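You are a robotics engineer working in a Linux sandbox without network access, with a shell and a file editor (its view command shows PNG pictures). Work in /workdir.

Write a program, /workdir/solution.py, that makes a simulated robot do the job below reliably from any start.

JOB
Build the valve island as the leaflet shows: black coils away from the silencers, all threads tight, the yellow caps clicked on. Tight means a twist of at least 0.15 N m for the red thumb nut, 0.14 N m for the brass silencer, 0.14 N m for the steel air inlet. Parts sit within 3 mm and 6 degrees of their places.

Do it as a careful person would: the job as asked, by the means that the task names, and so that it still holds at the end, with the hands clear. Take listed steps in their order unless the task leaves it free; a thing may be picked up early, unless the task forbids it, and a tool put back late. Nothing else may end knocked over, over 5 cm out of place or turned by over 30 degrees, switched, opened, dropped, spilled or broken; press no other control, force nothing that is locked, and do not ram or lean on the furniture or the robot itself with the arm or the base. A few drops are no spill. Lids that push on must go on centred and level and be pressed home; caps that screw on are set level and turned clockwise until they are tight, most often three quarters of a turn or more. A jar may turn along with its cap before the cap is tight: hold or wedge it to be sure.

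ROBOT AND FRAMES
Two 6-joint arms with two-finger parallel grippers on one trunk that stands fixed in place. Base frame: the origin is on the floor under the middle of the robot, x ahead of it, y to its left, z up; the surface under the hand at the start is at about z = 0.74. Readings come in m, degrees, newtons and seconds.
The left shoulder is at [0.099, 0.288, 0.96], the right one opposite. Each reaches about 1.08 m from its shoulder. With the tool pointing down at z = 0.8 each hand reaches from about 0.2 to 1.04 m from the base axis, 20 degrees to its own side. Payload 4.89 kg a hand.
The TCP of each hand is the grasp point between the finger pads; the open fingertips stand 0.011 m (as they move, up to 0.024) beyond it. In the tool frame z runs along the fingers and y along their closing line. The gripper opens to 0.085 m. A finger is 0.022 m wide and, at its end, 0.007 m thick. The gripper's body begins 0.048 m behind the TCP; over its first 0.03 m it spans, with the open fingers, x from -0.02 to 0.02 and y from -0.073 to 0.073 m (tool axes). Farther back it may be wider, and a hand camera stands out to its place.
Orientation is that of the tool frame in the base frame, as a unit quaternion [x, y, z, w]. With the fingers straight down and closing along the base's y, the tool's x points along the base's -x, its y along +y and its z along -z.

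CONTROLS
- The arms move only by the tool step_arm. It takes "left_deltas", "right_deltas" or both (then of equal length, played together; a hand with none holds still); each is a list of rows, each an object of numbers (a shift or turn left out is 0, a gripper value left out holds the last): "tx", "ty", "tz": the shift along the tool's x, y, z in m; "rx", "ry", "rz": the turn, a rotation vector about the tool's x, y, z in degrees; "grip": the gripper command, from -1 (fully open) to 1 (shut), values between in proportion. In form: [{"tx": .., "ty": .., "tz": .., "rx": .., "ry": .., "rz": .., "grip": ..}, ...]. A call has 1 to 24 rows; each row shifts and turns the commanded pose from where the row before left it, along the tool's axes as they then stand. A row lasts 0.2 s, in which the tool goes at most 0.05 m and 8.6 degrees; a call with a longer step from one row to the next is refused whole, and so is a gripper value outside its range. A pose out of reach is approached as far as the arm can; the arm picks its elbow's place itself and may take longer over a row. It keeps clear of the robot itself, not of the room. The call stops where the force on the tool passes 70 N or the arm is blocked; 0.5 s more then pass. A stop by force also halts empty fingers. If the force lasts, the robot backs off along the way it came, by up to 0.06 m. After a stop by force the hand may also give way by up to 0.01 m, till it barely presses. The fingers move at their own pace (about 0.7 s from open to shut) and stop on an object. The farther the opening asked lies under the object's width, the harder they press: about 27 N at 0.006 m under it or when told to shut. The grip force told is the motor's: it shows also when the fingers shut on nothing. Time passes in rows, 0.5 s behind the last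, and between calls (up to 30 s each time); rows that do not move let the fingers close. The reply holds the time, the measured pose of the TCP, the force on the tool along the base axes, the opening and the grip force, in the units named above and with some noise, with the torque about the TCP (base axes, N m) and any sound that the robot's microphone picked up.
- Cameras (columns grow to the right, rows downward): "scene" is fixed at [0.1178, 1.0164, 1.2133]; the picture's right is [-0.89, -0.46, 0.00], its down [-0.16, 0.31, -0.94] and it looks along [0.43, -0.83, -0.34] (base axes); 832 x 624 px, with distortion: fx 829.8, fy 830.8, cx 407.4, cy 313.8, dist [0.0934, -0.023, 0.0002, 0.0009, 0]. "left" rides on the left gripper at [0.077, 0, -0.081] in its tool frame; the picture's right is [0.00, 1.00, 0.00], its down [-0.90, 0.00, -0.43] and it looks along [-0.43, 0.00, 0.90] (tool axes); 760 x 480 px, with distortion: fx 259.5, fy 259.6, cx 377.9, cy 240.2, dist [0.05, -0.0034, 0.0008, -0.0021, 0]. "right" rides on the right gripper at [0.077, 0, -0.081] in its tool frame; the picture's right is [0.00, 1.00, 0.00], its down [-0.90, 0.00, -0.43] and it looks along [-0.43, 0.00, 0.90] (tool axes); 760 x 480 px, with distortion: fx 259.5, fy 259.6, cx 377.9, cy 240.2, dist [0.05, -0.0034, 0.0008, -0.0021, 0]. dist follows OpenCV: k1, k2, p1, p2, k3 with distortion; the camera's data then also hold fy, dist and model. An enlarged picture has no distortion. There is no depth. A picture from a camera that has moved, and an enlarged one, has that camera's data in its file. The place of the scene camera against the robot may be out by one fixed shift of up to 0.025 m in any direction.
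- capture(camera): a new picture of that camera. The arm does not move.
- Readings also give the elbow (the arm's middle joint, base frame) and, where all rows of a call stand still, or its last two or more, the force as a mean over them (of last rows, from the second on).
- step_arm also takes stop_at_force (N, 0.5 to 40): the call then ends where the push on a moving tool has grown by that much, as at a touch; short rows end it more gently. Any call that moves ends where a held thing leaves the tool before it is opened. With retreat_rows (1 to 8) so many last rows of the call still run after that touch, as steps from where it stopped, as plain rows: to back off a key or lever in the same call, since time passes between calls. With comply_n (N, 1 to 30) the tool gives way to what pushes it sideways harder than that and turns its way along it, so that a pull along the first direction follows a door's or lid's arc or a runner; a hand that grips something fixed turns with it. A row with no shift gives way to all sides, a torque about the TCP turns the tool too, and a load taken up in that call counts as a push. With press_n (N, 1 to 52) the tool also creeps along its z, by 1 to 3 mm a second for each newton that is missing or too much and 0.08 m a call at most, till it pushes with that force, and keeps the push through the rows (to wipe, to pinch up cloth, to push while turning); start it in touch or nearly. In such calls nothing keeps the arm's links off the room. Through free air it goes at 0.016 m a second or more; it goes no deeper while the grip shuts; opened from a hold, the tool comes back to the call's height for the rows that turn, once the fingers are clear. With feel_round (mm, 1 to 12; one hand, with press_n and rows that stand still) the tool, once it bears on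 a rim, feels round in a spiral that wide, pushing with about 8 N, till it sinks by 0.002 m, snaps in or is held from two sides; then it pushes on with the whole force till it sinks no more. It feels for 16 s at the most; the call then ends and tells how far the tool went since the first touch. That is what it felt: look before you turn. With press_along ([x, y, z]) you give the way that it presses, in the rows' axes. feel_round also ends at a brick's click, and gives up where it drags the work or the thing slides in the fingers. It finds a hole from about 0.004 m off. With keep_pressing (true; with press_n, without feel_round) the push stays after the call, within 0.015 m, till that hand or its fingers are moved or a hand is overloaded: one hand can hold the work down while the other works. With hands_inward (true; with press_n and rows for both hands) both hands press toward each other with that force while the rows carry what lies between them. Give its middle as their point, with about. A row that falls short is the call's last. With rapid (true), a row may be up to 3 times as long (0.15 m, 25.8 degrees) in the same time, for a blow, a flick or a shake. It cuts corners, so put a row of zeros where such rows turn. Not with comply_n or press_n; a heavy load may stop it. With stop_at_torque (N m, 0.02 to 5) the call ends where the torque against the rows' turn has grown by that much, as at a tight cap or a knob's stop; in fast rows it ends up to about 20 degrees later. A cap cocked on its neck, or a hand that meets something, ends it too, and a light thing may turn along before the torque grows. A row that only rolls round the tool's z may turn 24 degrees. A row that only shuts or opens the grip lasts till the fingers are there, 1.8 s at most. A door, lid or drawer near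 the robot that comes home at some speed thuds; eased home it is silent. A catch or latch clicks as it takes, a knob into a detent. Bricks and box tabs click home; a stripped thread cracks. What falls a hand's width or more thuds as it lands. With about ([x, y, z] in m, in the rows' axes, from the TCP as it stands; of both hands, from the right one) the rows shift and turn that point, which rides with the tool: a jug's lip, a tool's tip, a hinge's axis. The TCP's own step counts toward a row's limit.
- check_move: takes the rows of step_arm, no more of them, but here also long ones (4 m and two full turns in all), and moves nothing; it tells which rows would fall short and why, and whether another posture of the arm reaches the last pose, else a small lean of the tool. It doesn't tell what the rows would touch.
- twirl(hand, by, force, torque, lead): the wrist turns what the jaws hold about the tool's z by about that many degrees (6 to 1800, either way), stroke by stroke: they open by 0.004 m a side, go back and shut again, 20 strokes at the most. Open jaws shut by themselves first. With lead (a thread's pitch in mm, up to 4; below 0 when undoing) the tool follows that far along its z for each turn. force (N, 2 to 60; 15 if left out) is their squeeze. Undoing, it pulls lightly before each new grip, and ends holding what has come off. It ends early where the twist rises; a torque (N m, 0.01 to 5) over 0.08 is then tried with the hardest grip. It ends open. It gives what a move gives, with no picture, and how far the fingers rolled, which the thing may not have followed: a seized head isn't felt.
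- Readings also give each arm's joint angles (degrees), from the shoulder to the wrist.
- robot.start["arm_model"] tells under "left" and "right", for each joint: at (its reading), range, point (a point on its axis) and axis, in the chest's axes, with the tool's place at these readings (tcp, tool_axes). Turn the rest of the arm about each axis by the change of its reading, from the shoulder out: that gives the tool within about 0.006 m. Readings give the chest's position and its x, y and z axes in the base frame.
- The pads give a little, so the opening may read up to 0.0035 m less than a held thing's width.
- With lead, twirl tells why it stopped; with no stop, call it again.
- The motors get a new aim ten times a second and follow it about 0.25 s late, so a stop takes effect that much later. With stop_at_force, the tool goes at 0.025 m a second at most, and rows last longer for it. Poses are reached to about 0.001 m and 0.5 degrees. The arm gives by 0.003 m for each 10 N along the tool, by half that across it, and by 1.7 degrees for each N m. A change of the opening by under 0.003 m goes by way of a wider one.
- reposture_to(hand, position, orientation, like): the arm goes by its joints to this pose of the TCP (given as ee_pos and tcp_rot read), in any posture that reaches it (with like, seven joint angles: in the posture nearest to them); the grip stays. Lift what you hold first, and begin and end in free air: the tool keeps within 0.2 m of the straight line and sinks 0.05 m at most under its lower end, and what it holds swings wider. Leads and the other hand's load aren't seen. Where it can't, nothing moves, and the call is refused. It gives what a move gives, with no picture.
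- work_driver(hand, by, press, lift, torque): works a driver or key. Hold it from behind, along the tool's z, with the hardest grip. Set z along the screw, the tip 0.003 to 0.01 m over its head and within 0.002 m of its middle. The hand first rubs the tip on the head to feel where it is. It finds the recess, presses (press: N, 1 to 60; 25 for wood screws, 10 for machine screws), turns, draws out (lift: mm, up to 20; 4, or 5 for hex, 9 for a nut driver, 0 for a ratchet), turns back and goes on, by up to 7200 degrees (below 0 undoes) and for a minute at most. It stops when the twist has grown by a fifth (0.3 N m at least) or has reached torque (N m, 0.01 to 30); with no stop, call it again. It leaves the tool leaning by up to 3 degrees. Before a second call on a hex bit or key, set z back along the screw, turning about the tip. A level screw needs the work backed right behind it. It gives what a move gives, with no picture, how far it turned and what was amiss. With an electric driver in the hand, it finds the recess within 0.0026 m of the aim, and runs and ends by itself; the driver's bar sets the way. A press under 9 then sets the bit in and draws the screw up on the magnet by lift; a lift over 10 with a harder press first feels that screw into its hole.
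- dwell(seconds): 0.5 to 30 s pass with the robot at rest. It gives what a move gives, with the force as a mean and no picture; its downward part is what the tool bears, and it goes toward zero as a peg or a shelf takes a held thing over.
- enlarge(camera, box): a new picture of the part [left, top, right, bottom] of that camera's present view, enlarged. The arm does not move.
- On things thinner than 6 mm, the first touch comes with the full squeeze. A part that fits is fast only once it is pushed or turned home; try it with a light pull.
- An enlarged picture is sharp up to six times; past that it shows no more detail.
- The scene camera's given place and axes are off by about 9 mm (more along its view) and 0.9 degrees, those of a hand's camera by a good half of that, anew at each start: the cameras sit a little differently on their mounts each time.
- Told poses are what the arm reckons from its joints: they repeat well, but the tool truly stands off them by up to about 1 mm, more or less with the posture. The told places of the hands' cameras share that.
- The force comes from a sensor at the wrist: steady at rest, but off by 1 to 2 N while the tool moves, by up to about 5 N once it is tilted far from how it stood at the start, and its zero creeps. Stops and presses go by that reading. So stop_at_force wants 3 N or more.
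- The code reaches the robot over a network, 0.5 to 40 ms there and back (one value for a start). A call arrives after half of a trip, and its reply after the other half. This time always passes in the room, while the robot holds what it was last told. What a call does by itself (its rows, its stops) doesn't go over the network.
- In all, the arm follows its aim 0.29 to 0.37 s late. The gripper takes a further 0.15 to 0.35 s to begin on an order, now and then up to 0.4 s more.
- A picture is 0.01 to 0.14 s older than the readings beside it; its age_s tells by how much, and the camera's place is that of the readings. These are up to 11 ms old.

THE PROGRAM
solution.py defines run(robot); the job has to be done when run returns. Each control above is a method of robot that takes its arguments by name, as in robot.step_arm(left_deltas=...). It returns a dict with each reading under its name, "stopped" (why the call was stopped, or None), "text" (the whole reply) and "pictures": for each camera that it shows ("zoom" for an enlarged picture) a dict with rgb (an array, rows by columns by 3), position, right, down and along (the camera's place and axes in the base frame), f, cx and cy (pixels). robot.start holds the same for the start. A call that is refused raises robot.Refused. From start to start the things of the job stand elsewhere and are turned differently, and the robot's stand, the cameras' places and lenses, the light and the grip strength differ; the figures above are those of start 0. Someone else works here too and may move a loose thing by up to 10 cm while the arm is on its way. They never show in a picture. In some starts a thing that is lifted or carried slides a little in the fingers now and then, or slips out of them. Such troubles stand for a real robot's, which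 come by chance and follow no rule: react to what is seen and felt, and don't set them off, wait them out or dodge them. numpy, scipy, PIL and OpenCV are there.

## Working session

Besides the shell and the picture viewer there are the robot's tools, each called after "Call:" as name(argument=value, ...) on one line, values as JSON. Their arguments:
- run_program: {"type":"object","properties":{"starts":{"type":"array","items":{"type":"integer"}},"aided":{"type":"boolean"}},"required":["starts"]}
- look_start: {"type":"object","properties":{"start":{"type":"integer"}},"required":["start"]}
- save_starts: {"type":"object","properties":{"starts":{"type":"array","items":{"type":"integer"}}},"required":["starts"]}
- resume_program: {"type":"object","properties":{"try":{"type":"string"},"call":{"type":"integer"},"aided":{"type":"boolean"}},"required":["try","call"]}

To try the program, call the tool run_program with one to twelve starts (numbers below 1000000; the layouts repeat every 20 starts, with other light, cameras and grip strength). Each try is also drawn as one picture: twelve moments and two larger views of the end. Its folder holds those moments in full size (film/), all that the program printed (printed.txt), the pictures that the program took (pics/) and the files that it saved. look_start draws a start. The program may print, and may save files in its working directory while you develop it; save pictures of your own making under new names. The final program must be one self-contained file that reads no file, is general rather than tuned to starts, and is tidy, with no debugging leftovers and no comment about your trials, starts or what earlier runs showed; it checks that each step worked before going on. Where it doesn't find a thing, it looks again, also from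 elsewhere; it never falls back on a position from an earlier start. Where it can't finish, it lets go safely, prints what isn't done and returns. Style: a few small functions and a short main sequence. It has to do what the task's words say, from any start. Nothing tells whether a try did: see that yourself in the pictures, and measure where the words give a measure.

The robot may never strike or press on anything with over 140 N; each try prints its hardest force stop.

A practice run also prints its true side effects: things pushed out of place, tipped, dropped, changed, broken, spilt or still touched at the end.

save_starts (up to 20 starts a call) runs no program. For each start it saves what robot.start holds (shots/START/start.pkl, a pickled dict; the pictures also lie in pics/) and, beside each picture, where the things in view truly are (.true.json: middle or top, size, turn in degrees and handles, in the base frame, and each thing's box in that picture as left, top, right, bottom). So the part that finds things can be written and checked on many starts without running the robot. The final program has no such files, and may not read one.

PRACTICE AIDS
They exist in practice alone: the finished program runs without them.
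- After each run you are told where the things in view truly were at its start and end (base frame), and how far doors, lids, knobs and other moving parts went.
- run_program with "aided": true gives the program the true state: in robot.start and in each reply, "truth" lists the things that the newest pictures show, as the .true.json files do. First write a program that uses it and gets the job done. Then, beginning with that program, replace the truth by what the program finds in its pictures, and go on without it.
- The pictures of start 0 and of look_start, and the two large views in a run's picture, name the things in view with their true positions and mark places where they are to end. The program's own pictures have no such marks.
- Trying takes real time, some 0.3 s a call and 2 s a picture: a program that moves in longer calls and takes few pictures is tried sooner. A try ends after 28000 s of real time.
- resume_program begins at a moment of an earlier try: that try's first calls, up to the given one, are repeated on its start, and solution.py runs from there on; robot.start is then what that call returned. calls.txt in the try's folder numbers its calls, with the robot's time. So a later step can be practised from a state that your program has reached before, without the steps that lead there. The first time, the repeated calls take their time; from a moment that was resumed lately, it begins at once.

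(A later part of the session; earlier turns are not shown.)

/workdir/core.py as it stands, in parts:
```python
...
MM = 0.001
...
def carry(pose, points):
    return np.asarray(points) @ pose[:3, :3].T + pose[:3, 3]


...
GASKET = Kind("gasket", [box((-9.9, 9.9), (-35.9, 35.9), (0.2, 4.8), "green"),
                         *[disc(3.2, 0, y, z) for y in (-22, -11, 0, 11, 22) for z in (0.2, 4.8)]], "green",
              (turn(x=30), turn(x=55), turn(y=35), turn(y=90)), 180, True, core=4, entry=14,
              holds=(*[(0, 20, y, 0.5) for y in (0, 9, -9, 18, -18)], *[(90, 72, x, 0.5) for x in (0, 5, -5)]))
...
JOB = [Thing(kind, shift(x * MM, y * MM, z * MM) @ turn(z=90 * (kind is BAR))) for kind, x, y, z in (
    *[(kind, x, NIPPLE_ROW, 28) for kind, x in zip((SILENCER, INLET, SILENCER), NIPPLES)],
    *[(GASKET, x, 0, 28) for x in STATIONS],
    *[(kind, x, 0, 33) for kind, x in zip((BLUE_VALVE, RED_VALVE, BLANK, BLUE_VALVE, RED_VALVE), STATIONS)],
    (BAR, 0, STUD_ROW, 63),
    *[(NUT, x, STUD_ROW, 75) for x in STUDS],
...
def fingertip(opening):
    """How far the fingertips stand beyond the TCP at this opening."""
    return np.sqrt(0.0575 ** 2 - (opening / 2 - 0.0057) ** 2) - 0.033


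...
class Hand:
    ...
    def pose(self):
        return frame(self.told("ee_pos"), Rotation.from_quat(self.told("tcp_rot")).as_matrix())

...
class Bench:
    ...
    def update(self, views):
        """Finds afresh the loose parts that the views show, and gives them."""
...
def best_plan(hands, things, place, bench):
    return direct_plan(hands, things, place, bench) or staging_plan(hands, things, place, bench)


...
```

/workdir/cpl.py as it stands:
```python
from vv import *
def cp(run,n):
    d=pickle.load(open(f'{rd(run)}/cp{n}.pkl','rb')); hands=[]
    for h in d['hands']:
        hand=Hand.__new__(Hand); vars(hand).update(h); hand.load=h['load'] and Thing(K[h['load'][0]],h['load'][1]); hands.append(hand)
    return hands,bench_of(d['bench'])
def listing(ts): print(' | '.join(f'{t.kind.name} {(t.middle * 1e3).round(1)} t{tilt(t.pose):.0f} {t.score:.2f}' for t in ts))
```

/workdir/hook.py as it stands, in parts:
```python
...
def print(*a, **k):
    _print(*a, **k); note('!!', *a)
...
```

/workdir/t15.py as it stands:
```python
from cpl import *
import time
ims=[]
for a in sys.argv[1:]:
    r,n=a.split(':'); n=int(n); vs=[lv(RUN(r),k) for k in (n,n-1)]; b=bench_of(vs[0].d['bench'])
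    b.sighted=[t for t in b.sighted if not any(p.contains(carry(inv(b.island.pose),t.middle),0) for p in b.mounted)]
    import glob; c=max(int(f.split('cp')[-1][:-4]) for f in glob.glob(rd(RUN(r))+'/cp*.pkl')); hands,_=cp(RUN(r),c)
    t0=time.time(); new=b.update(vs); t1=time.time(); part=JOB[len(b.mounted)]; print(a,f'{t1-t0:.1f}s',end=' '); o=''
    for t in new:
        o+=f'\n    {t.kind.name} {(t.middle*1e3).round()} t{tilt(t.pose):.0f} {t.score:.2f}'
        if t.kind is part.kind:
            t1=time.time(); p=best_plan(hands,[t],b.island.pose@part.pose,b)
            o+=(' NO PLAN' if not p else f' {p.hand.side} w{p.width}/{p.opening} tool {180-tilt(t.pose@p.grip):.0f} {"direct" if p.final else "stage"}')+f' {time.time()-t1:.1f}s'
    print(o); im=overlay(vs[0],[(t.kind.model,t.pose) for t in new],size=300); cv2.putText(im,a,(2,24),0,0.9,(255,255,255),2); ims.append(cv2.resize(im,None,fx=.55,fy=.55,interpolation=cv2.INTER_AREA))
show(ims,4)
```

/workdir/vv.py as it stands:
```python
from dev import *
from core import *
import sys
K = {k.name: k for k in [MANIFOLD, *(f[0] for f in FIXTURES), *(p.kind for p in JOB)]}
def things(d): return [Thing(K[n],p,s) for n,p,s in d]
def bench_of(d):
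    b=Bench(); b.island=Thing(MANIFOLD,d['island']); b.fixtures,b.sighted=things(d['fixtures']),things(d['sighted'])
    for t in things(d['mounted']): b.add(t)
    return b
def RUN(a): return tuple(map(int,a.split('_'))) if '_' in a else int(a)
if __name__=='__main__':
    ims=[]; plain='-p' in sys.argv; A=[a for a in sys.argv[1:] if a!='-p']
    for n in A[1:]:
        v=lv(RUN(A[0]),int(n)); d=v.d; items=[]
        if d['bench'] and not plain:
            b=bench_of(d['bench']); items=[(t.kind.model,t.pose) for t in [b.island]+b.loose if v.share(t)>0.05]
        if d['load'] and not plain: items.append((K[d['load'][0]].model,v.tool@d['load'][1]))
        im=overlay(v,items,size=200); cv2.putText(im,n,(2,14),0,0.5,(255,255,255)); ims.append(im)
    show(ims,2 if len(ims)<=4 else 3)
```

Call:
run_program(starts=[11,7,14,16])

```text
start 11: the program ran to its end; ended at 1672 s after 978 calls; force stops 0; side effects: none; picture: runs/020_start11/film.png
truly, at the start (base frame, m): valve manifold middle [0.725, 0.023, 0.785], turned -15.0 degrees; green gasket middle [0.715, 0.37, 0.759], turned -90.0 degrees; blue vacuum valve middle [0.817, 0.284, 0.767], turned -107.0 degrees; green gasket middle [0.715, 0.32, 0.759], turned -90.0 degrees; red blow-off valve middle [0.946, 0.37, 0.759], turned -91.0 degrees; green gasket middle [0.715, 0.27, 0.759], turned -90.0 degrees; grey blanking block middle [0.735, 0.434, 0.75], turned -123.0 degrees; green gasket middle [0.715, 0.22, 0.759], turned -90.0 degrees; blue vacuum valve middle [0.88, 0.175, 0.767], turned 61.0 degrees; green gasket middle [0.715, 0.17, 0.759], turned -90.0 degrees; red blow-off valve middle [0.945, 0.293, 0.759], turned 136.0 degrees; teal clamp bar middle [0.791, -0.415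, 0.746], turned -1.0 degrees; yellow signal cap middle [0.668, -0.315, 0.76], turned -66.0 degrees; yellow signal cap middle [0.802, -0.34, 0.76], turned -59.0 degrees; yellow signal cap middle [0.779, -0.265, 0.76], turned -140.0 degrees; yellow signal cap middle [0.748, -0.37, 0.76], turned 119.0 degrees
truly, at the end (base frame, m): valve manifold middle [0.725, 0.023, 0.785], turned -15.0 degrees; green gasket middle [0.767, 0.039, 0.77], turned -16.0 degrees; blue vacuum valve middle [0.663, 0.068, 0.792], turned -16.0 degrees; green gasket middle [0.697, 0.058, 0.77], turned 164.0 degrees; red blow-off valve middle [0.697, 0.058, 0.792], turned -15.0 degrees; green gasket middle [0.801, 0.029, 0.77], turned -15.0 degrees; grey blanking block middle [0.732, 0.048, 0.788], turned -15.0 degrees; green gasket middle [0.732, 0.048, 0.77], turned 164.0 degrees; blue vacuum valve middle [0.767, 0.039, 0.792], turned -16.0 degrees; green gasket middle [0.663, 0.068, 0.77], turned 164.0 degrees; red blow-off valve middle [0.801, 0.029, 0.792], turned -15.0 degrees; teal clamp bar middle [0.791, -0.415, 0.746], turned -1.0 degrees; yellow signal cap middle [0.668, -0.315, 0.76], turned -66.0 degrees; yellow signal cap middle [0.802, -0.34, 0.76], turned -59.0 degrees; yellow signal cap middle [0.779, -0.265, 0.76], turned -140.0 degrees; yellow signal cap middle [0.748, -0.37, 0.76], turned 119.0 degrees
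Setback: dropped on purpose.
Setback: dropped on purpose.
Setback: dropped on purpose.
Setback: dropped on purpose.
Setback: dropped on purpose.
Setback: dropped on purpose.
Setback: dropped on purpose.
Setback: dropped on purpose.
Setback: dropped on purpose.
Setback: dropped on purpose.
Setback: dropped on purpose.
Setback: the blanking block slipped out of the left hand.
Setback: dropped on purpose.
Setback: the blue valve slipped out of the left hand.
Setback: dropped on purpose.
Setback: no grip on the clamp bar leaves room for the hand.
Setback: no grip on the clamp bar leaves room for the hand.
Setback: no grip on the clamp bar leaves room for the hand.
Setback: the clamp bar is not where it seemed to be.
Setback: no grip on the clamp bar leaves room for the hand.
Setback: no grip on the clamp bar leaves room for the hand.
Setback: no grip on the clamp bar leaves room for the hand.
Setback: the clamp bar is not where it seemed to be.
Setback: no grip on the clamp bar leaves room for the hand.
Setback: no grip on the clamp bar leaves room for the hand.
Not done: put on a clamp bar.
Not done: put on a thumb nut.
Not done: run a thumb nut down.
Not done: put on a thumb nut.
Not done: run a thumb nut down.
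Not done: tighten the thumb nuts.
Not done: put on a signal cap.
Not done: put on a signal cap.
Not done: put on a signal cap.
Not done: put on a signal cap.

start 7: the program ran to its end; ended at 745 s after 452 calls; force stops 0; side effects: none; picture: runs/020_start7/film.png
truly, at the start (base frame, m): valve manifold middle [0.603, 0.024, 0.785], turned -88.0 degrees; green gasket middle [0.565, 0.42, 0.759], turned -90.0 degrees; blue vacuum valve middle [0.769, 0.474, 0.759], turned -19.0 degrees; green gasket middle [0.565, 0.37, 0.759], turned -90.0 degrees; red blow-off valve middle [0.37, 0.229, 0.759], turned 87.0 degrees; green gasket middle [0.565, 0.32, 0.759], turned -90.0 degrees; grey blanking block middle [0.713, 0.255, 0.763], turned -60.0 degrees; green gasket middle [0.565, 0.27, 0.759], turned -90.0 degrees; blue vacuum valve middle [0.756, 0.379, 0.759], turned 162.0 degrees; green gasket middle [0.565, 0.22, 0.759], turned -90.0 degrees; red blow-off valve middle [0.732, -0.076, 0.759], turned 51.0 degrees; teal clamp bar middle [0.64, -0.332, 0.754], turned 0.0 degrees; yellow signal cap middle [0.479, 0.099, 0.752], turned 96.0 degrees; yellow signal cap middle [0.703, -0.383, 0.752], turned 138.0 degrees; yellow signal cap middle [0.611, -0.389, 0.752], turned 68.0 degrees; yellow signal cap middle [0.55, -0.441, 0.752], turned 28.0 degrees
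truly, at the end (base frame, m): valve manifold middle [0.603, 0.025, 0.785], turned -88.0 degrees; green gasket middle [0.565, 0.42, 0.759], turned -90.0 degrees; blue vacuum valve middle [0.769, 0.474, 0.759], turned -19.0 degrees; green gasket middle [0.565, 0.37, 0.759], turned -90.0 degrees; red blow-off valve middle [0.37, 0.229, 0.759], turned 87.0 degrees; green gasket middle [0.628, 0.061, 0.77], turned 92.0 degrees; grey blanking block middle [0.713, 0.255, 0.763], turned -61.0 degrees; green gasket middle [0.55, 0.116, 0.77], turned -87.0 degrees; blue vacuum valve middle [0.756, 0.379, 0.759], turned 162.0 degrees; green gasket middle [0.627, 0.097, 0.77], turned 92.0 degrees; red blow-off valve middle [0.732, -0.076, 0.759], turned 51.0 degrees; teal clamp bar middle [0.64, -0.332, 0.754], turned 0.0 degrees; yellow signal cap middle [0.479, 0.099, 0.752], turned 96.0 degrees; yellow signal cap middle [0.703, -0.383, 0.752], turned 138.0 degrees; yellow signal cap middle [0.611, -0.389, 0.752], turned 68.0 degrees; yellow signal cap middle [0.55, -0.441, 0.752], turned 28.0 degrees
Setback: dropped on purpose.
Setback: dropped on purpose.
Setback: dropped on purpose.
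Setback: dropped on purpose.
Setback: dropped on purpose.
Setback: dropped on purpose.
Setback: the fingers met something at the gasket.
Setback: the fingers met something at the gasket.
Setback: the fingers met something at the gasket.
Setback: the fingers met something at the gasket.
Setback: the fingers met something at the gasket.
Setback: the fingers met something at the gasket.
Setback: the fingers met something at the gasket.
Setback: the fingers met something at the gasket.
Setback: the fingers met something at the gasket.
Not done: put on a gasket.
Not done: put on a gasket.
Not done: put on a gasket.
Not done: put on a blue valve.
Not done: put on a red valve.
Not done: put on a blanking block.
Not done: put on a blue valve.
Not done: put on a red valve.
Not done: put on a clamp bar.
Not done: put on a thumb nut.
Not done: run a thumb nut down.
Not done: put on a thumb nut.
Not done: run a thumb nut down.
Not done: tighten the thumb nuts.
Not done: put on a signal cap.
Not done: put on a signal cap.
Not done: put on a signal cap.
Not done: put on a signal cap.

start 14: the program ran to its end; ended at 2559 s after 1450 calls; force stops 0; side effects: none; picture: runs/020_start14/film.png
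truly, at the start (base frame, m): valve manifold middle [0.732, -0.009, 0.785], turned -178.0 degrees; green gasket middle [0.715, 0.37, 0.759], turned -90.0 degrees; blue vacuum valve middle [0.844, 0.406, 0.766], turned -55.0 degrees; green gasket middle [0.715, 0.32, 0.759], turned -90.0 degrees; red blow-off valve middle [0.768, 0.478, 0.759], turned -172.0 degrees; green gasket middle [0.715, 0.27, 0.759], turned -90.0 degrees; grey blanking block middle [0.585, 0.329, 0.755], turned -17.0 degrees; green gasket middle [0.715, 0.22, 0.759], turned -90.0 degrees; blue vacuum valve middle [0.825, 0.322, 0.767], turned -74.0 degrees; green gasket middle [0.715, 0.17, 0.759], turned -90.0 degrees; red blow-off valve middle [0.905, 0.187, 0.764], turned -110.0 degrees; teal clamp bar middle [0.715, -0.429, 0.752], turned -154.0 degrees; yellow signal cap middle [0.762, -0.242, 0.76], turned -84.0 degrees; yellow signal cap middle [0.837, -0.149, 0.752], turned 119.0 degrees; yellow signal cap middle [0.908, -0.286, 0.76], turned 118.0 degrees; yellow signal cap middle [0.751, -0.34, 0.76], turned 10.0 degrees
truly, at the end (base frame, m): valve manifold middle [0.731, -0.007, 0.785], turned -179.0 degrees; green gasket middle [0.659, -0.035, 0.77], turned 1.0 degrees; blue vacuum valve middle [0.804, -0.032, 0.792], turned -179.0 degrees; green gasket middle [0.768, -0.032, 0.77], turned -179.0 degrees; red blow-off valve middle [0.767, -0.032, 0.792], turned -179.0 degrees; green gasket middle [0.731, -0.033, 0.77], turned -179.0 degrees; grey blanking block middle [0.731, -0.033, 0.788], turned 1.0 degrees; green gasket middle [0.695, -0.034, 0.77], turned -179.0 degrees; blue vacuum valve middle [0.541, -0.041, 0.75], turned 41.0 degrees; green gasket middle [0.803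, -0.032, 0.77], turned 1.0 degrees; red blow-off valve middle [0.905, 0.187, 0.764], turned -110.0 degrees; teal clamp bar middle [0.715, -0.429, 0.752], turned -154.0 degrees; yellow signal cap middle [0.762, -0.242, 0.76], turned -84.0 degrees; yellow signal cap middle [0.833, -0.113, 0.749], turned -122.0 degrees; yellow signal cap middle [0.908, -0.286, 0.76], turned 118.0 degrees; yellow signal cap middle [0.751, -0.34, 0.76], turned 10.0 degrees
Setback: dropped on purpose.
Setback: dropped on purpose.
Setback: dropped on purpose.
Setback: dropped on purpose.
Setback: dropped on purpose.
Setback: dropped on purpose.
Setback: the gasket has slid too far in the jaws.
Setback: dropped on purpose.
Setback: dropped on purpose.
Setback: dropped on purpose.
Setback: dropped on purpose.
Setback: dropped on purpose.
Setback: dropped on purpose.
Setback: the blue valve does not stand up.
Setback: the blue valve does not stand up.
Setback: the blue valve does not stand up.
Setback: the blue valve does not stand up.
Setback: the blue valve does not stand up.
Setback: the blue valve does not stand up.
Setback: the blue valve does not stand up.
Setback: the blue valve does not stand up.
Setback: the blue valve does not stand up.
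Not done: put on a blue valve.
Not done: put on a red valve.
Not done: put on a clamp bar.
Not done: put on a thumb nut.
Not done: run a thumb nut down.
Not done: put on a thumb nut.
Not done: run a thumb nut down.
Not done: tighten the thumb nuts.
Not done: put on a signal cap.
Not done: put on a signal cap.
Not done: put on a signal cap.
Not done: put on a signal cap.

start 16: the program ran to its end; ended at 1699 s after 939 calls; force stops 0; side effects: none; picture: runs/020_start16/film.png
truly, at the start (base frame, m): valve manifold middle [0.65, 0.143, 0.785], turned 150.0 degrees; green gasket middle [0.665, 0.52, 0.759], turned -90.0 degrees; blue vacuum valve middle [0.545, 0.474, 0.759], turned 98.0 degrees; green gasket middle [0.665, 0.47, 0.759], turned -90.0 degrees; red blow-off valve middle [0.845, 0.582, 0.759], turned 50.0 degrees; green gasket middle [0.665, 0.42, 0.759], turned -90.0 degrees; grey blanking block middle [0.752, 0.403, 0.763], turned 168.0 degrees; green gasket middle [0.665, 0.37, 0.759], turned -90.0 degrees; blue vacuum valve middle [0.828, 0.348, 0.767], turned 29.0 degrees; green gasket middle [0.665, 0.32, 0.759], turned -90.0 degrees; red blow-off valve middle [0.898, 0.461, 0.759], turned 127.0 degrees; teal clamp bar middle [0.648, -0.236, 0.754], turned 1.0 degrees; yellow signal cap middle [0.485, -0.182, 0.752], turned 4.0 degrees; yellow signal cap middle [0.575, -0.104, 0.752], turned 26.0 degrees; yellow signal cap middle [0.854, -0.057, 0.76], turned -88.0 degrees; yellow signal cap middle [0.781, -0.005, 0.749], turned -5.0 degrees
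truly, at the end (base frame, m): valve manifold middle [0.65, 0.144, 0.785], turned 150.0 degrees; green gasket middle [0.605, 0.139, 0.77], turned -30.0 degrees; blue vacuum valve middle [0.606, 0.139, 0.792], turned 149.0 degrees; green gasket middle [0.574, 0.158, 0.77], turned 150.0 degrees; red blow-off valve middle [0.575, 0.158, 0.792], turned 150.0 degrees; green gasket middle [0.668, 0.103, 0.77], turned -30.0 degrees; grey blanking block middle [0.637, 0.122, 0.788], turned 149.0 degrees; green gasket middle [0.637, 0.12, 0.77], turned -30.0 degrees; blue vacuum valve middle [0.699, 0.086, 0.792], turned 149.0 degrees; green gasket middle [0.699, 0.085, 0.77], turned 150.0 degrees; red blow-off valve middle [0.668, 0.104, 0.792], turned 150.0 degrees; teal clamp bar middle [0.649, 0.031, 0.747], turned -19.0 degrees; yellow signal cap middle [0.485, -0.182, 0.752], turned 4.0 degrees; yellow signal cap middle [0.575, -0.104, 0.752], turned 26.0 degrees; yellow signal cap middle [0.854, -0.057, 0.76], turned -88.0 degrees; yellow signal cap middle [0.781, -0.005, 0.749], turned -5.0 degrees
Setback: the jaws missed the silencer.
Setback: dropped on purpose.
Setback: dropped on purpose.
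Setback: dropped on purpose.
Setback: dropped on purpose.
Setback: dropped on purpose.
Setback: dropped on purpose.
Setback: dropped on purpose.
Setback: dropped on purpose.
Setback: dropped on purpose.
Setback: dropped on purpose.
Setback: dropped on purpose.
Setback: dropped on purpose.
Setback: dropped on purpose.
Setback: dropped on purpose.
Setback: no grip on the clamp bar leaves room for the hand.
Setback: no grip on the clamp bar leaves room for the hand.
Setback: no grip on the clamp bar leaves room for the hand.
Setback: no grip on the clamp bar leaves room for the hand.
Setback: no grip on the clamp bar leaves room for the hand.
Setback: no grip on the clamp bar leaves room for the hand.
Setback: no grip on the clamp bar leaves room for the hand.
Setback: no grip on the clamp bar leaves room for the hand.
Setback: no grip on the clamp bar leaves room for the hand.
Not done: put on a clamp bar.
Not done: put on a thumb nut.
Not done: run a thumb nut down.
Not done: put on a thumb nut.
Not done: run a thumb nut down.
Not done: tighten the thumb nuts.
Not done: put on a signal cap.
Not done: put on a signal cap.
Not done: put on a signal cap.
Not done: put on a signal cap.
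```

```bash
cd /workdir; for s in 11 7 14 16; do echo "# $s"; grep 'take\|== \|DROP' runs/020_start$s/notes.txt | tail -$([ $s = 14 ] && echo 7 || echo 4) | cut -c1-110; done; grep -A9 'DROP blue' runs/020_start14/notes.txt | tail -8 | cut -c1-110;  grep "stop_at_force': 6" runs/020_start7/log.txt | tail -2 | cut -c1-140
```

```text
# 11
== cp893 t=1565 cpu=289 v171 step 13 clamp bar
== cp900 t=1576 cpu=292 v173 step 13 clamp bar
== cp962 t=1644 cpu=307 v193 step 13 clamp bar
== cp969 t=1657 cpu=311 v195 step 13 clamp bar
# 7
== cp426 t=710 cpu=129 v86 step 5 gasket
take left v87 [549.97 115.   770.19] t0 s0.87 w72/77 slant 4 
== cp438 t=725 cpu=131 v88 step 5 gasket
take left v89 [549.95 115.09 770.27] t0 s0.87 w72/77 slant 4 
# 14
take left v236 [540.13 -39.99 750.57] t86 s0.58 w72/85 slant 85 STAGE
take left v238 [541.31 -40.01 750.31] t87 s0.60 w72/85 slant 85 STAGE
== cp1378 t=2438 cpu=403 v239 step 11 blue valve
take left v240 [539.3  -39.92 749.81] t88 s0.62 w72/85 slant 85 STAGE
take left v242 [540.11 -39.91 750.52] t86 s0.59 w72/85 slant 85 STAGE
take left v244 [541.57 -40.27 750.04] t86 s0.58 w72/85 slant 85 STAGE
take left v246 [540.22 -40.15 750.32] t86 s0.57 w72/85 slant 85 STAGE
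# 16
== cp908 t=1632 cpu=244 v165 step 13 clamp bar
== cp915 t=1646 cpu=248 v167 step 13 clamp bar
== cp922 t=1660 cpu=254 v169 step 13 clamp bar
== cp930 t=1680 cpu=261 v171 step 13 clamp bar
== cp819 t=1528 cpu=303 v175 step 11 blue valve
take left v176 [746.44  92.53 750.56] t87 s0.71 w72/85 slant 85 STAGE
take left v178 [540.75 -41.38 750.06] t86 s0.59 w72/85 slant 85 STAGE
take left v180 [540.21 -39.87 750.39] t86 s0.58 w72/85 slant 85 STAGE
take left v182 [540.03 -40.33 750.33] t86 s0.58 w72/85 slant 85 STAGE
!! Setback: the blue valve does not stand up.
== cp890 t=1650 cpu=316 v183 step 11 blue valve
take left v184 [541.5  -40.85 750.36] t86 s0.59 w72/85 slant 85 STAGE
437 723.6 l step_arm n=15 {'stop_at_force': 6} pos [549.9 120.8 799.5] F [-0.3, -0.3, 0.7] M [0.02, -0.05, 0.0] open 77.2 | stopped in row 1
449 739.3 l step_arm n=15 {'stop_at_force': 6} pos [549.2 120.7 798.7] F [-0.9, 0.3, 2.3] M [0.0, -0.13, 0.0] open 77.2 | stopped in row 12 
```

```bash
cd /workdir && python t15.py 20_11:172 20_11:196 20_7:87 20_7:89 20_14:178 20_14:180 20_16:166 20_16:168
```

```text
20_11:172 2.1s 
    clamp bar [ 791. -415.  746.] t0 0.70 NO PLAN 1.4s
    signal cap [ 668. -315.  761.] t0 0.68
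    signal cap [ 802. -340.  761.] t1 0.68
    signal cap [ 779. -264.  760.] t1 0.67
    signal cap [ 748. -370.  761.] t0 0.66
20_11:196 1.8s 
    clamp bar [ 791. -414.  746.] t3 0.80 NO PLAN 1.3s
    signal cap [ 668. -315.  760.] t0 0.73
    signal cap [ 779. -264.  760.] t1 0.72
    signal cap [ 748. -370.  760.] t0 0.69
    signal cap [ 802. -340.  761.] t1 0.68
20_7:87 2.0s 
    gasket [550. 115. 770.] t0 0.87 left w72/77 tool 4 direct 0.4s
    signal cap [478.  99. 752.] t0 0.73
20_7:89 2.1s 
    gasket [550. 115. 770.] t0 0.87 left w72/77 tool 4 direct 0.2s
    signal cap [478.  99. 752.] t0 0.72
20_14:178 1.9s 
    blue valve [541. -41. 750.] t86 0.59 left w72/85 tool 1 stage 1.1s
20_14:180 1.9s 
    blue valve [540. -40. 750.] t86 0.57 left w72/85 tool 2 stage 0.9s
20_16:166 2.8s 
    thumb nut [ 614. -137.  753.] t1 0.89
    signal cap [ 575. -104.  752.] t1 0.79
    signal cap [780.  -5. 748.] t92 0.62
    clamp bar [649.  31. 745.] t3 0.38 NO PLAN 1.8s
20_16:168 4.0s 
    signal cap [780.  -4. 749.] t89 0.59
    clamp bar [650.  32. 747.] t2 0.53 NO PLAN 1.8s
```

View /workdir/view/t.png

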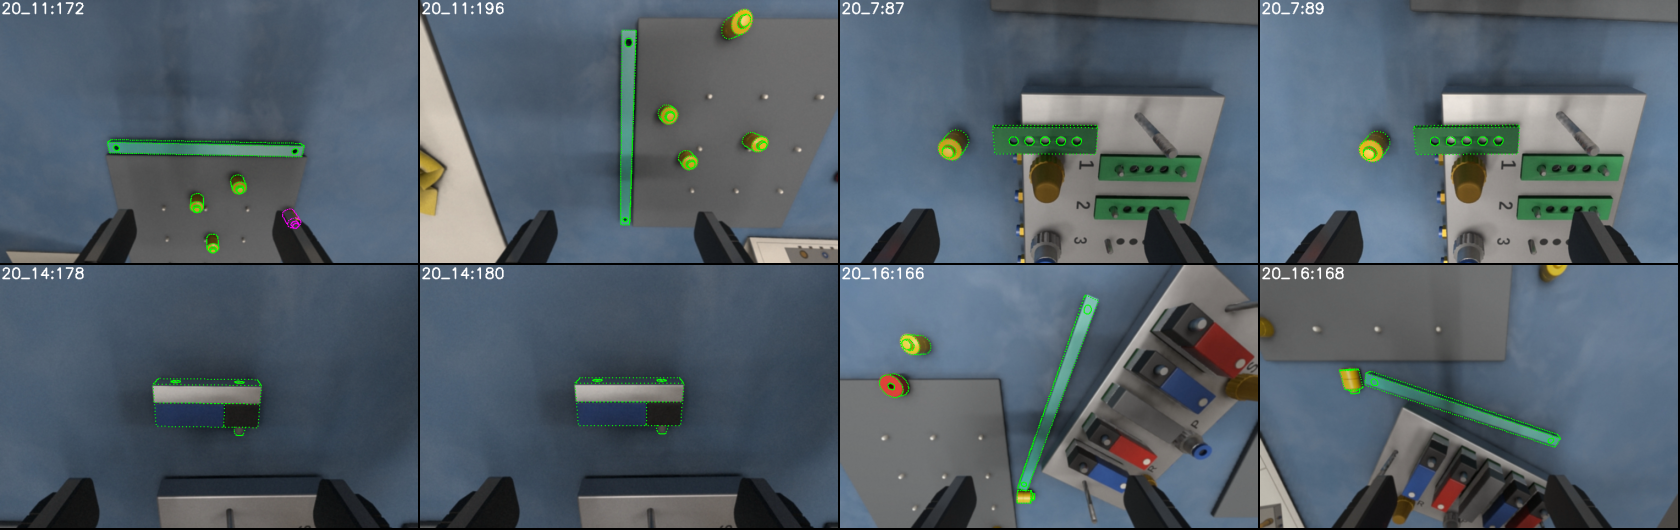

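```bash
cd /workdir && cat > t16.py <<'E'
from cpl import *
hands,b=cp((20,7),438); vs=[lv((20,7),k) for k in (89,88)]; new=b.update(vs); t=[t for t in new if t.kind is GASKET][0]
p=best_plan(hands,[t],b.island.pose@JOB[5].pose,b); tool=t.pose@p.grip; print(tool[:3,3])
tool[:3,3]=(.5492,.1207,.7975)
for n,q in (('stud',(-110,-12,89.5)),('pin',(-72,-22,42)),('silencer',(-70,-74,63.5))): 
    x=carry(inv(tool)@b.island.pose,np.array(q)*MM)*1e3; print(n,x.round(1),'above tip',round(fingertip(.077)*1e3-x[2],1),'out',abs(x[1])-38.5)
E
python t16.py
```

```text
[0.5496 0.1212 0.7851]
stud [  8.6  64.  -32.5] above tip 46.7 out 25.506813933538552
pin [-25.8  53.3  17.5] above tip -3.3 out 14.770156455509529
silencer [-28.7   1.4  -4.1] above tip 18.3 out -37.12786416370694
```

```bash
cd /workdir && ls && wc -l src/*.py && cat build.sh && cat src/a_geometry.py
```

```text
build.sh
calibs.pkl
col.py
core.py
cpl.py
dev.py
drop.py
ed.py
exp1.py
exp2.py
fitdim.py
geo.py
geo2.py
geo3.py
geo4.py
grip_view.py
hook.py
leaf.py
lib0.py
mkcal.py
mont.py
mos.py
pics
runs
shots
solution.py
src
src_017
start0
t1.py
t10.py
t11.py
t12.py
t13.py
t14.py
t15.py
t16.py
t2.py
t3.py
t4.py
t5.py
t6.py
t7.py
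t8.py
t9.py
tile.py
view
vv.py
  235 src/a_geometry.py
  164 src/b_parts.py
  277 src/c_vision.py
  170 src/d_hand.py
   91 src/e_bench.py
   95 src/f_survey.py
  122 src/g_grips.py
  287 src/h_steps.py
 1441 total
#!/bin/bash
# ./build.sh [dev files...]: core.py = src; solution.py = src + dev files
cd /workdir; cat src/[a-y]_*.py > core.py; cat core.py "$@" > solution.py
"""Builds the valve island of the leaflet: fittings, gaskets, blocks, clamp bar, thumb nuts, signal caps.

Every thing is described by a few convex solids. The same description serves to find the thing in the
hand cameras' pictures, to fit its pose there, and to keep the gripper clear of it.
Poses are 4 x 4 matrices in metres; the shapes are written in millimetres.
"""
from dataclasses import dataclass, field
from functools import cached_property, lru_cache
from itertools import product

import cv2
import numpy as np
from numpy.linalg import inv, norm
from scipy.optimize import least_squares, linprog
from scipy.spatial import ConvexHull
from scipy.spatial.transform import Rotation

MM = 0.001
TABLE = 0.74
UP = np.array([0.0, 0.0, 1.0])


# ---------------------------------------------------------------- poses

def frame(position=(0, 0, 0), axes=None):
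    pose = np.eye(4)
    pose[:3, 3] = position
    if axes is not None:
        pose[:3, :3] = axes
    return pose


def shift(x=0.0, y=0.0, z=0.0):
    return frame((x, y, z))


def spin(vector):
    """Turn by a rotation vector in radians."""
    return frame(axes=cv2.Rodrigues(np.asarray(vector, float))[0])


def turn(x=0.0, y=0.0, z=0.0):
    """Turn by a rotation vector in degrees."""
    return spin(np.radians([x, y, z]))


def swing(old, new):
    """The smallest turn that takes one direction to another."""
    axis = np.cross(old, new)
    return spin(unit(axis) * np.arctan2(norm(axis), np.dot(old, new)))


def carry(pose, points):
    return np.asarray(points) @ pose[:3, :3].T + pose[:3, 3]


def unit(vectors):
    return vectors / (norm(vectors, axis=-1, keepdims=True) + 1e-12)


def heading(vector):
    return np.degrees(np.arctan2(vector[1], vector[0]))


def angle_between(first, second):
    return np.degrees(Rotation.from_matrix(first[:3, :3].T @ second[:3, :3]).magnitude())


def tilt(pose):
    return np.degrees(np.arccos(np.clip(pose[2, 2], -1, 1)))


def apart(first, second):
    return norm(first[:3, 3] - second[:3, 3])


# ---------------------------------------------------------------- shapes

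class Solid:
    """The convex hull of some points, in one paint."""

    def __init__(self, points, paint):
        self.points, self.paint = np.asarray(points, float), paint
        self.hull = ConvexHull(self.points)
        self.planes = np.unique(self.hull.equations.round(6), axis=0)
        self.middle = self.points.mean(0)
        self.radius = norm(self.points - self.middle, axis=1).max()

    def distance(self, points):
        """Negative inside; never more than the true distance."""
        return (points @ self.planes[:, :3].T + self.planes[:, 3]).max(1)

    def hides(self, eye, points):
        room = -(self.planes[:, :3] @ eye + self.planes[:, 3] + 0.2 * MM)
        rate = (points - eye) @ self.planes[:, :3].T + 1e-12
        enter = np.where(rate < 0, room / rate, 0).max(1)
        return enter < np.where(rate > 0, room / rate, 1).min(1).clip(max=1)

    @cached_property
    def edges(self):
        """Rows of point, direction, the two faces' normals and length, all along the edges."""
        normals, rows = self.hull.equations[:, :3], []
        for face, k in product(range(len(normals)), range(3)):
            other = self.hull.neighbors[face, k]
            if other > face and normals[face] @ normals[other] < 0.9999:
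                a, b = self.points[np.delete(self.hull.simplices[face], k)]
                count = int(np.ceil(norm(b - a) / (2.5 * MM)))
                rows += [[*(a + (b - a) * (i + 0.5) / count), *unit(b - a), *normals[face], *normals[other],
                          norm(b - a) / count] for i in range(count)]
        return np.array(rows)

    @cached_property
    def skin(self):
        """Rows of point and normal, strewn over the faces."""
        a, b, c = self.points[self.hull.simplices].transpose(1, 0, 2)
        areas = np.cumsum(norm(np.cross(b - a, c - a), axis=1) / 2)
        order = np.arange(int(areas[-1] / (3 * MM) ** 2) + 1) + 0.5
        face = np.searchsorted(areas, order / len(order) * areas[-1])
        u, v = np.sqrt(order * 0.7548777 % 1)[:, None], (order * 0.5698403 % 1)[:, None]
        points = a[face] * (1 - u) + b[face] * u * (1 - v) + c[face] * u * v
        return np.hstack([points, self.hull.equations[face, :3]])


def box(x, y, z, paint):
    return Solid(np.array(list(product(x, y, z))) * MM, paint)


def lathe(profile, paint, x=0, y=0):
    """A round solid from (radius, height) pairs."""
    ring = np.exp(2j * np.pi * np.arange(24) / 24) * 1.004
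    return Solid(np.array([(x + r * p.real, y + r * p.imag, z) for r, z in profile for p in ring]) * MM, paint)


def disc(radius, x, y, z, paint=None):
    """A round mark or the mouth of a hole."""
    return lathe([(radius, z - 0.05), (radius, z + 0.05)], paint, x, y)


class Model:
    """Solids that move as one; screens are other solids that may hide them."""

    def __init__(self, solids, screens=()):
        self.solids, self.screens = solids, screens
        self.points = np.vstack([s.points for s in solids])
        self.middle = (self.points.min(0) + self.points.max(0)) / 2
        self.radius = norm(self.points - self.middle, axis=1).max()

    @cached_property
    def edges(self):
        return np.vstack([s.edges for s in self.solids])

    @cached_property
    def skin(self):
        return np.vstack([s.skin for s in self.solids])

    @cached_property
    def paints(self):
        return np.concatenate([[s.paint or ""] * len(s.skin) for s in self.solids])

    @cached_property
    def cloud(self):
        return np.vstack([self.edges[:, :3], self.skin[:, :3]])

    def distance(self, points):
        return np.min([solid.distance(points) for solid in self.solids], axis=0)

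    def seen(self, eye, points):
        rays, seen = unit(points - eye), np.ones(len(points), bool)
        for solid in (*self.solids, *self.screens):
            if solid.hull.volume > (2 * MM) ** 3:
                towards = solid.middle - eye
                near = np.flatnonzero(towards @ towards - (rays @ towards) ** 2 < solid.radius ** 2)
                seen[near] &= ~solid.hides(eye, points[near])
        return seen

    def outline(self, pose, eye, most=900):
        """Points on the edges that show from eye, the direction across each, and the length each stands for."""
        eye = carry(inv(pose), eye)
        points, along, left, right, length = np.split(self.edges, [3, 6, 9, 12], axis=1)
        facing = ((eye - points) * left).sum(1) > 0, ((eye - points) * right).sum(1) > 0
        crease = (left * right).sum(1) < 0.75
        keep = np.flatnonzero((facing[0] != facing[1]) | (facing[0] & crease))
        keep = keep[::len(keep) // most + 1]
        keep = keep[self.seen(eye, points[keep])]
        across = np.cross(along[keep], unit(eye - points[keep]))
        return carry(pose, points[keep]), unit(across) @ pose[:3, :3].T, length[keep, 0] * norm(across, axis=1)

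    def faces(self, pose, eye, most=250):
        """Points on the painted faces that show from eye, their paints, and how squarely they show."""
        eye = carry(inv(pose), eye)
        facing = (unit(eye - self.skin[:, :3]) * self.skin[:, 3:]).sum(1)
        keep = np.flatnonzero((facing > 0.1) & (self.paints != ""))
        keep = keep[::len(keep) // most + 1]
        keep = keep[self.seen(eye, self.skin[keep, :3])]
        return carry(pose, self.skin[keep, :3]), self.paints[keep], facing[keep]


class Heights:
    """The height of whatever stands on each square millimetre of the table."""
    CORNER, SIZE = np.array([0.1, -0.9]), (1200, 1800)

    def __init__(self, things):
        self.maps = {0: np.full(self.SIZE, TABLE, np.float32)}
        for thing in things:
            for solid in thing.kind.solids:
                self.draw(solid, thing.pose)

    def draw(self, solid, pose):
        rows, columns = self.cells(carry(pose, solid.points))
        patch = np.s_[rows.min():rows.max() + 1, columns.min():columns.max() + 1]
        planes = solid.planes @ inv(pose) + (0, 0, 1e-9, -0.3 * MM)
        levels = -((np.dstack(np.mgrid[patch]) * MM + self.CORNER) @ planes[:, :2].T + planes[:, 3]) / planes[:, 2]
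        top, bottom = levels[..., planes[:, 2] > 0].min(2), levels[..., planes[:, 2] < 0].max(2)
        self.maps[0][patch] = np.maximum(self.maps[0][patch], np.where(top > bottom, top - 0.3 * MM, 0))

    def cells(self, points):
        return tuple(((points[:, :2] - self.CORNER) / MM).round().astype(int).clip(0, np.subtract(self.SIZE, 1)).T)

    def under(self, points, margin=0):
        """The greatest height within margin (mm) of each point."""
        if margin not in self.maps:
            shape = cv2.MORPH_ELLIPSE if margin < 6 else cv2.MORPH_RECT
            self.maps[margin] = cv2.dilate(self.maps[0], cv2.getStructuringElement(shape, (2 * margin + 1,) * 2))
        return self.maps[margin][self.cells(points)]

    def clear(self, points, margin, above=0.0):
        return (points[:, 2] > self.under(points, margin) + above).all()

    def settled(self, model, pose):
        """The pose after the model has sunk, or risen, to rest on what is under it."""
        middle, points = carry(pose, model.middle), carry(pose, model.cloud)
        points = points[points[:, 2] < points[:, 2].min() + 0.002]
        levers = np.column_stack([points[:, :2] - middle[:2], np.ones(len(points))])
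        x, y, z = linprog((0, 0, 1), -levers, points[:, 2] - self.under(points), bounds=[(-0.3, 0.3)] * 3).x
        return frame(middle + UP * z) @ spin((y, -x, 0)) @ frame(-middle) @ pose
```

```bash
cd /workdir && cat src/b_parts.py
```

```text
# ---------------------------------------------------------------- the things of the job

@dataclass(eq=False)
class Kind:
    """A sort of thing. Its own frame has z up and the origin under its middle."""
    name: str
    solids: list
    paint: str                  # the colour that gives it away
    rests: tuple = ()           # turns into the ways it can lie, besides upright
    repeat: int = 360           # it looks the same after this turn about its z; 0 if it is round
    flips: bool = False         # top and bottom are alike
    holds: tuple = ()           # grips from above, best first: turn of the jaws, width, offset and height of the tips
    core: float = 0             # height of the point that a slanting grip must cover
    entry: float = 0            # how far above its place it first meets its pins
    thread: float = 0           # how much of that way it has to be screwed
    pitch: float = 0

    def __post_init__(self):
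        self.model = Model(self.solids)

    def resting(self, rest):
        """The pose in which it lies that way, with its middle over the origin."""
        middle = carry(rest, self.model.middle)
        return shift(-middle[0], -middle[1], -carry(rest, self.model.points)[:, 2].min()) @ rest


@dataclass(eq=False)
class Thing:
    kind: Kind
    pose: np.ndarray
    score: float = 0.0

    @property
    def middle(self):
        return carry(self.pose, self.kind.model.middle)

    @property
    def cloud(self):
        return carry(self.pose, self.kind.model.cloud)

    @cached_property
    def solids(self):
        return [Solid(carry(self.pose, solid.points), solid.paint) for solid in self.kind.solids]

    def contains(self, point, margin=0.003):
        return self.kind.model.distance(carry(inv(self.pose), [point]))[0] < margin


STATIONS = (-72, -36, 0, 36, 72)
STUDS, STUD_ROW = (-110, 110), -12
NIPPLES, NIPPLE_ROW = (-70, 0, 70), -74
COIL_PIN = 24
RIBS = (-100, -50, 0, 50, 100)
ON_A_SIDE = (turn(y=90), turn(y=-90), turn(y=180))
ROLLED = (turn(x=90), turn(x=180))


def block(name, paint, repeat, *solids):
    foot = [box((-9.7, 9.7), (-35.7, 35.7), (0, 12.6), "metal"), *[disc(3.2, 0, y, 0) for y in (-22, 22)]]
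    return Kind(name, [*solids, *foot], paint, ON_A_SIDE, repeat, core=15, entry=9,
                holds=((90, 72, 0, 12), (90, 72, 0, 19), (0, 20, 0, 23), (0, 20, 12, 23), (0, 20, -12, 23)))


def body(start, end, paint):
    return box((-9.7, 9.7), (start, end), (12.6, 29.7), paint)


def valve(name, paint):
    return block(name, paint, 360, body(-35.6, 11.8, paint), body(11.8, 35.6, "grey"),
                 disc(3.45, 0, -29, 31), lathe([(4, 29.7), (4, 37), (2.8, 39)], "metal", 0, COIL_PIN))


def all_round(width, *heights):
    return tuple((yaw, width, 0, z) for z in heights for yaw in range(0, 180, 15))


PORTS = Model([disc(3.35, x, y, 28) for x in STATIONS for y in (-11, 0, 11)])
MANIFOLD = Kind("manifold", [
    box((-123.5, 123.5), (-91.5, 43.5), (0, 28), "metal"), *PORTS.solids,
    *[lathe([(2.4, 28), (2.4, 40.8), (1.5, 42)], None, x, y) for x in STATIONS for y in (-22, 22)],
    *[lathe([(2.7, 28), (3, 68), (3, 88), (2, 89.5)], None, x, STUD_ROW) for x in STUDS],
    *[lathe([(4.75, 28), (4.75, 35), (4, 37)], "brass", x, NIPPLE_ROW) for x in NIPPLES],
    *[box((x - 4, x + 4), (-99, -92), (9, 19), None) for x in STATIONS]], "metal")
GASKET_MAT = Kind("gasket mat", [box((-110, 110), (-125, 125), (0, 8), "grey"),
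                                 *[box((-86, -24), (y - 6, y + 6), (8, 17), None) for y in RIBS]], "grey")
PEG_MAT = Kind("peg mat", [
    box((-130, 130), (-115, 115), (0, 8), "grey"),
    *[lathe([(2.4, 8), (2.4, 13.5), (1.5, 15)], None, x, y) for x in (-60, 0, 60) for y in (-35, 25, 85)]], "grey")
LEAFLET = Kind("leaflet", [Solid(np.array([(x, y, z) for x, z in ((0, 0), (144, 260), (170, 0))
                                           for y in (-210, 210)]) * MM, "paper")], "paper")
# Each fixture with the solids that it is known by, and the middle of the area where it may stand.
FIXTURES = ((GASKET_MAT, [GASKET_MAT.solids[0], *[box((-91, -19), (y - 10, y + 10), (17, 22), "green") for y in RIBS]],
             (0.7, 0.3, TABLE)),
            (PEG_MAT, PEG_MAT.solids, (0.7, -0.28, TABLE)),
            (LEAFLET, [box((0, 6), (-210, 210), (0, 0.5), "paper")], (0.9, 0.05, TABLE)))

GASKET = Kind("gasket", [box((-9.9, 9.9), (-35.9, 35.9), (0.2, 4.8), "green"),
                         *[disc(3.2, 0, y, z) for y in (-22, -11, 0, 11, 22) for z in (0.2, 4.8)]], "green",
              (turn(x=30), turn(x=55), turn(y=35), turn(y=90)), 180, True, core=4, entry=14,
              holds=(*[(0, 20, y, 0.5) for y in (0, 9, -9, 18, -18)], *[(90, 72, x, 0.5) for x in (0, 5, -5)]))
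RED_VALVE, BLUE_VALVE = valve("red valve", "red"), valve("blue valve", "blue")
BLANK = block("blanking block", "grey", 180, body(-35.6, 35.6, "grey"))
BAR = Kind("clamp bar", [box((-6.85, 6.85), (-119.8, 119.8), (0.15, 11.85), "teal"),
                         *[disc(3.6, 0, y, z) for y in STUDS for z in (0.15, 11.85)]], "teal", (), 180, True,
           core=7, entry=26.5, holds=tuple((0, 14, y, z) for z in (2, 6) for y in (18, -18, 0, 36, -36)))
SILENCER = Kind("silencer", [lathe([(11, 11.2), (8, 31)], "brass"), lathe([(12.2, 0), (12.2, 11.2)], "brass"),
                             disc(5, 0, 0, 0)], "brass", ROLLED, 0, core=8, entry=9, thread=4.5, pitch=1.5, holds=all_round(24, 3, 6))
INLET = Kind("air inlet", [lathe([(8.5, 24.9), (8.5, 28.7)], "blue"), lathe([(12.1, 0), (12.1, 11.4)], "metal"),
                           lathe([(9, 11.4), (9, 24.9)], "metal"), disc(3.9, 0, 0, 28.7), disc(5, 0, 0, 0)],
             "blue", ROLLED, 0, core=8, entry=9, thread=4.5, pitch=1.5, holds=all_round(24, 3, 6))
NUT = Kind("thumb nut", [lathe([(11.7, 4), (11.7, 12.9)], "red"), lathe([(7, 0), (7, 4)], "red"),
                         disc(3.3, 0, 0, 12.9), disc(3.3, 0, 0, 0)],
           "red", (turn(x=25), turn(x=50), *ROLLED), 0, core=9, entry=14.5, thread=5.7, pitch=1, holds=all_round(24, 3, 7.5))
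CAP = Kind("signal cap", [lathe([(8.9, 0), (8.9, 19.7), (5, 21.8)], "yellow"), lathe([(5, 21.8), (4.2, 25)], "yellow"),
                          disc(4.2, 0, 0, 0)], "yellow", ROLLED, 0, core=11, entry=9, holds=all_round(18, 5, 10))
LOOKALIKES = {"green": "teal", "teal": "green", "yellow": "brass"}
TELLTALES = {"green": [GASKET], "teal": [BAR], "red": [RED_VALVE, NUT], "blue": [BLUE_VALVE, INLET],
             "yellow": [SILENCER, CAP], "grey": [BLANK], "pale": [BLANK]}

# The leaflet's steps: each part with its place on the manifold.
JOB = [Thing(kind, shift(x * MM, y * MM, z * MM) @ turn(z=90 * (kind is BAR))) for kind, x, y, z in (
    *[(kind, x, NIPPLE_ROW, 28) for kind, x in zip((SILENCER, INLET, SILENCER), NIPPLES)],
    *[(GASKET, x, 0, 28) for x in STATIONS],
    *[(kind, x, 0, 33) for kind, x in zip((BLUE_VALVE, RED_VALVE, BLANK, BLUE_VALVE, RED_VALVE), STATIONS)],
    (BAR, 0, STUD_ROW, 63),
    *[(NUT, x, STUD_ROW, 75) for x in STUDS],
    *[(CAP, x, COIL_PIN, 63) for x in STATIONS if x])]


# ---------------------------------------------------------------- the gripper

WIDE_OPEN = 85
DOWN = turn(y=180)


def fingertip(opening):
    """How far the fingertips stand beyond the TCP at this opening."""
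    return np.sqrt(0.0575 ** 2 - (opening / 2 - 0.0057) ** 2) - 0.033


@lru_cache(maxsize=None)
def fingers(opening_mm):
    """Fingers, links and palm in the tool frame."""
    gap, tip = opening_mm / 2, fingertip(opening_mm * MM) / MM
    outlines = [(11, [(gap, tip), (gap + 7.5, tip), (gap + 7.5, tip - 38), (gap, tip - 38)]),
                (11, [(gap, tip - 6), (gap + 12, tip - 6), (gap + 14, tip - 9), (gap + 14, tip - 38), (gap, tip - 38)]),
                (14, [(gap, tip - 33), (gap + 14, tip - 33), (gap + 33, tip - 38), (gap + 33, tip - 50),
                      (66, -58), (66, -88), (10, -80)]),
                (20, [(gap, tip - 52), (gap + 12, tip - 52), (22, -80), (6, -80)]),
                (20, [(0, -48), (24, -48), (42, -75), (42, -92), (0, -92)])]
    return Model([Solid(np.array([(x, side * y, z) for x in (-half, half) for y, z in outline]) * MM, None)
                  for half, outline in outlines for side in (-1, 1)])


WRIST = Model([lathe([(38, -90), (45, -180), (62, -200), (62, -300)], None),
               box((30, 100), (-15, 15), (-118, -72), None), box((-55, -30), (-20, 20), (-116, -74), None)])


@lru_cache(maxsize=None)
def hand_cloud(opening_mm):
    jaws = fingers(opening_mm)
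    return np.vstack([jaws.edges[:, :3], jaws.skin[::3, :3], WRIST.cloud[::12]])
```

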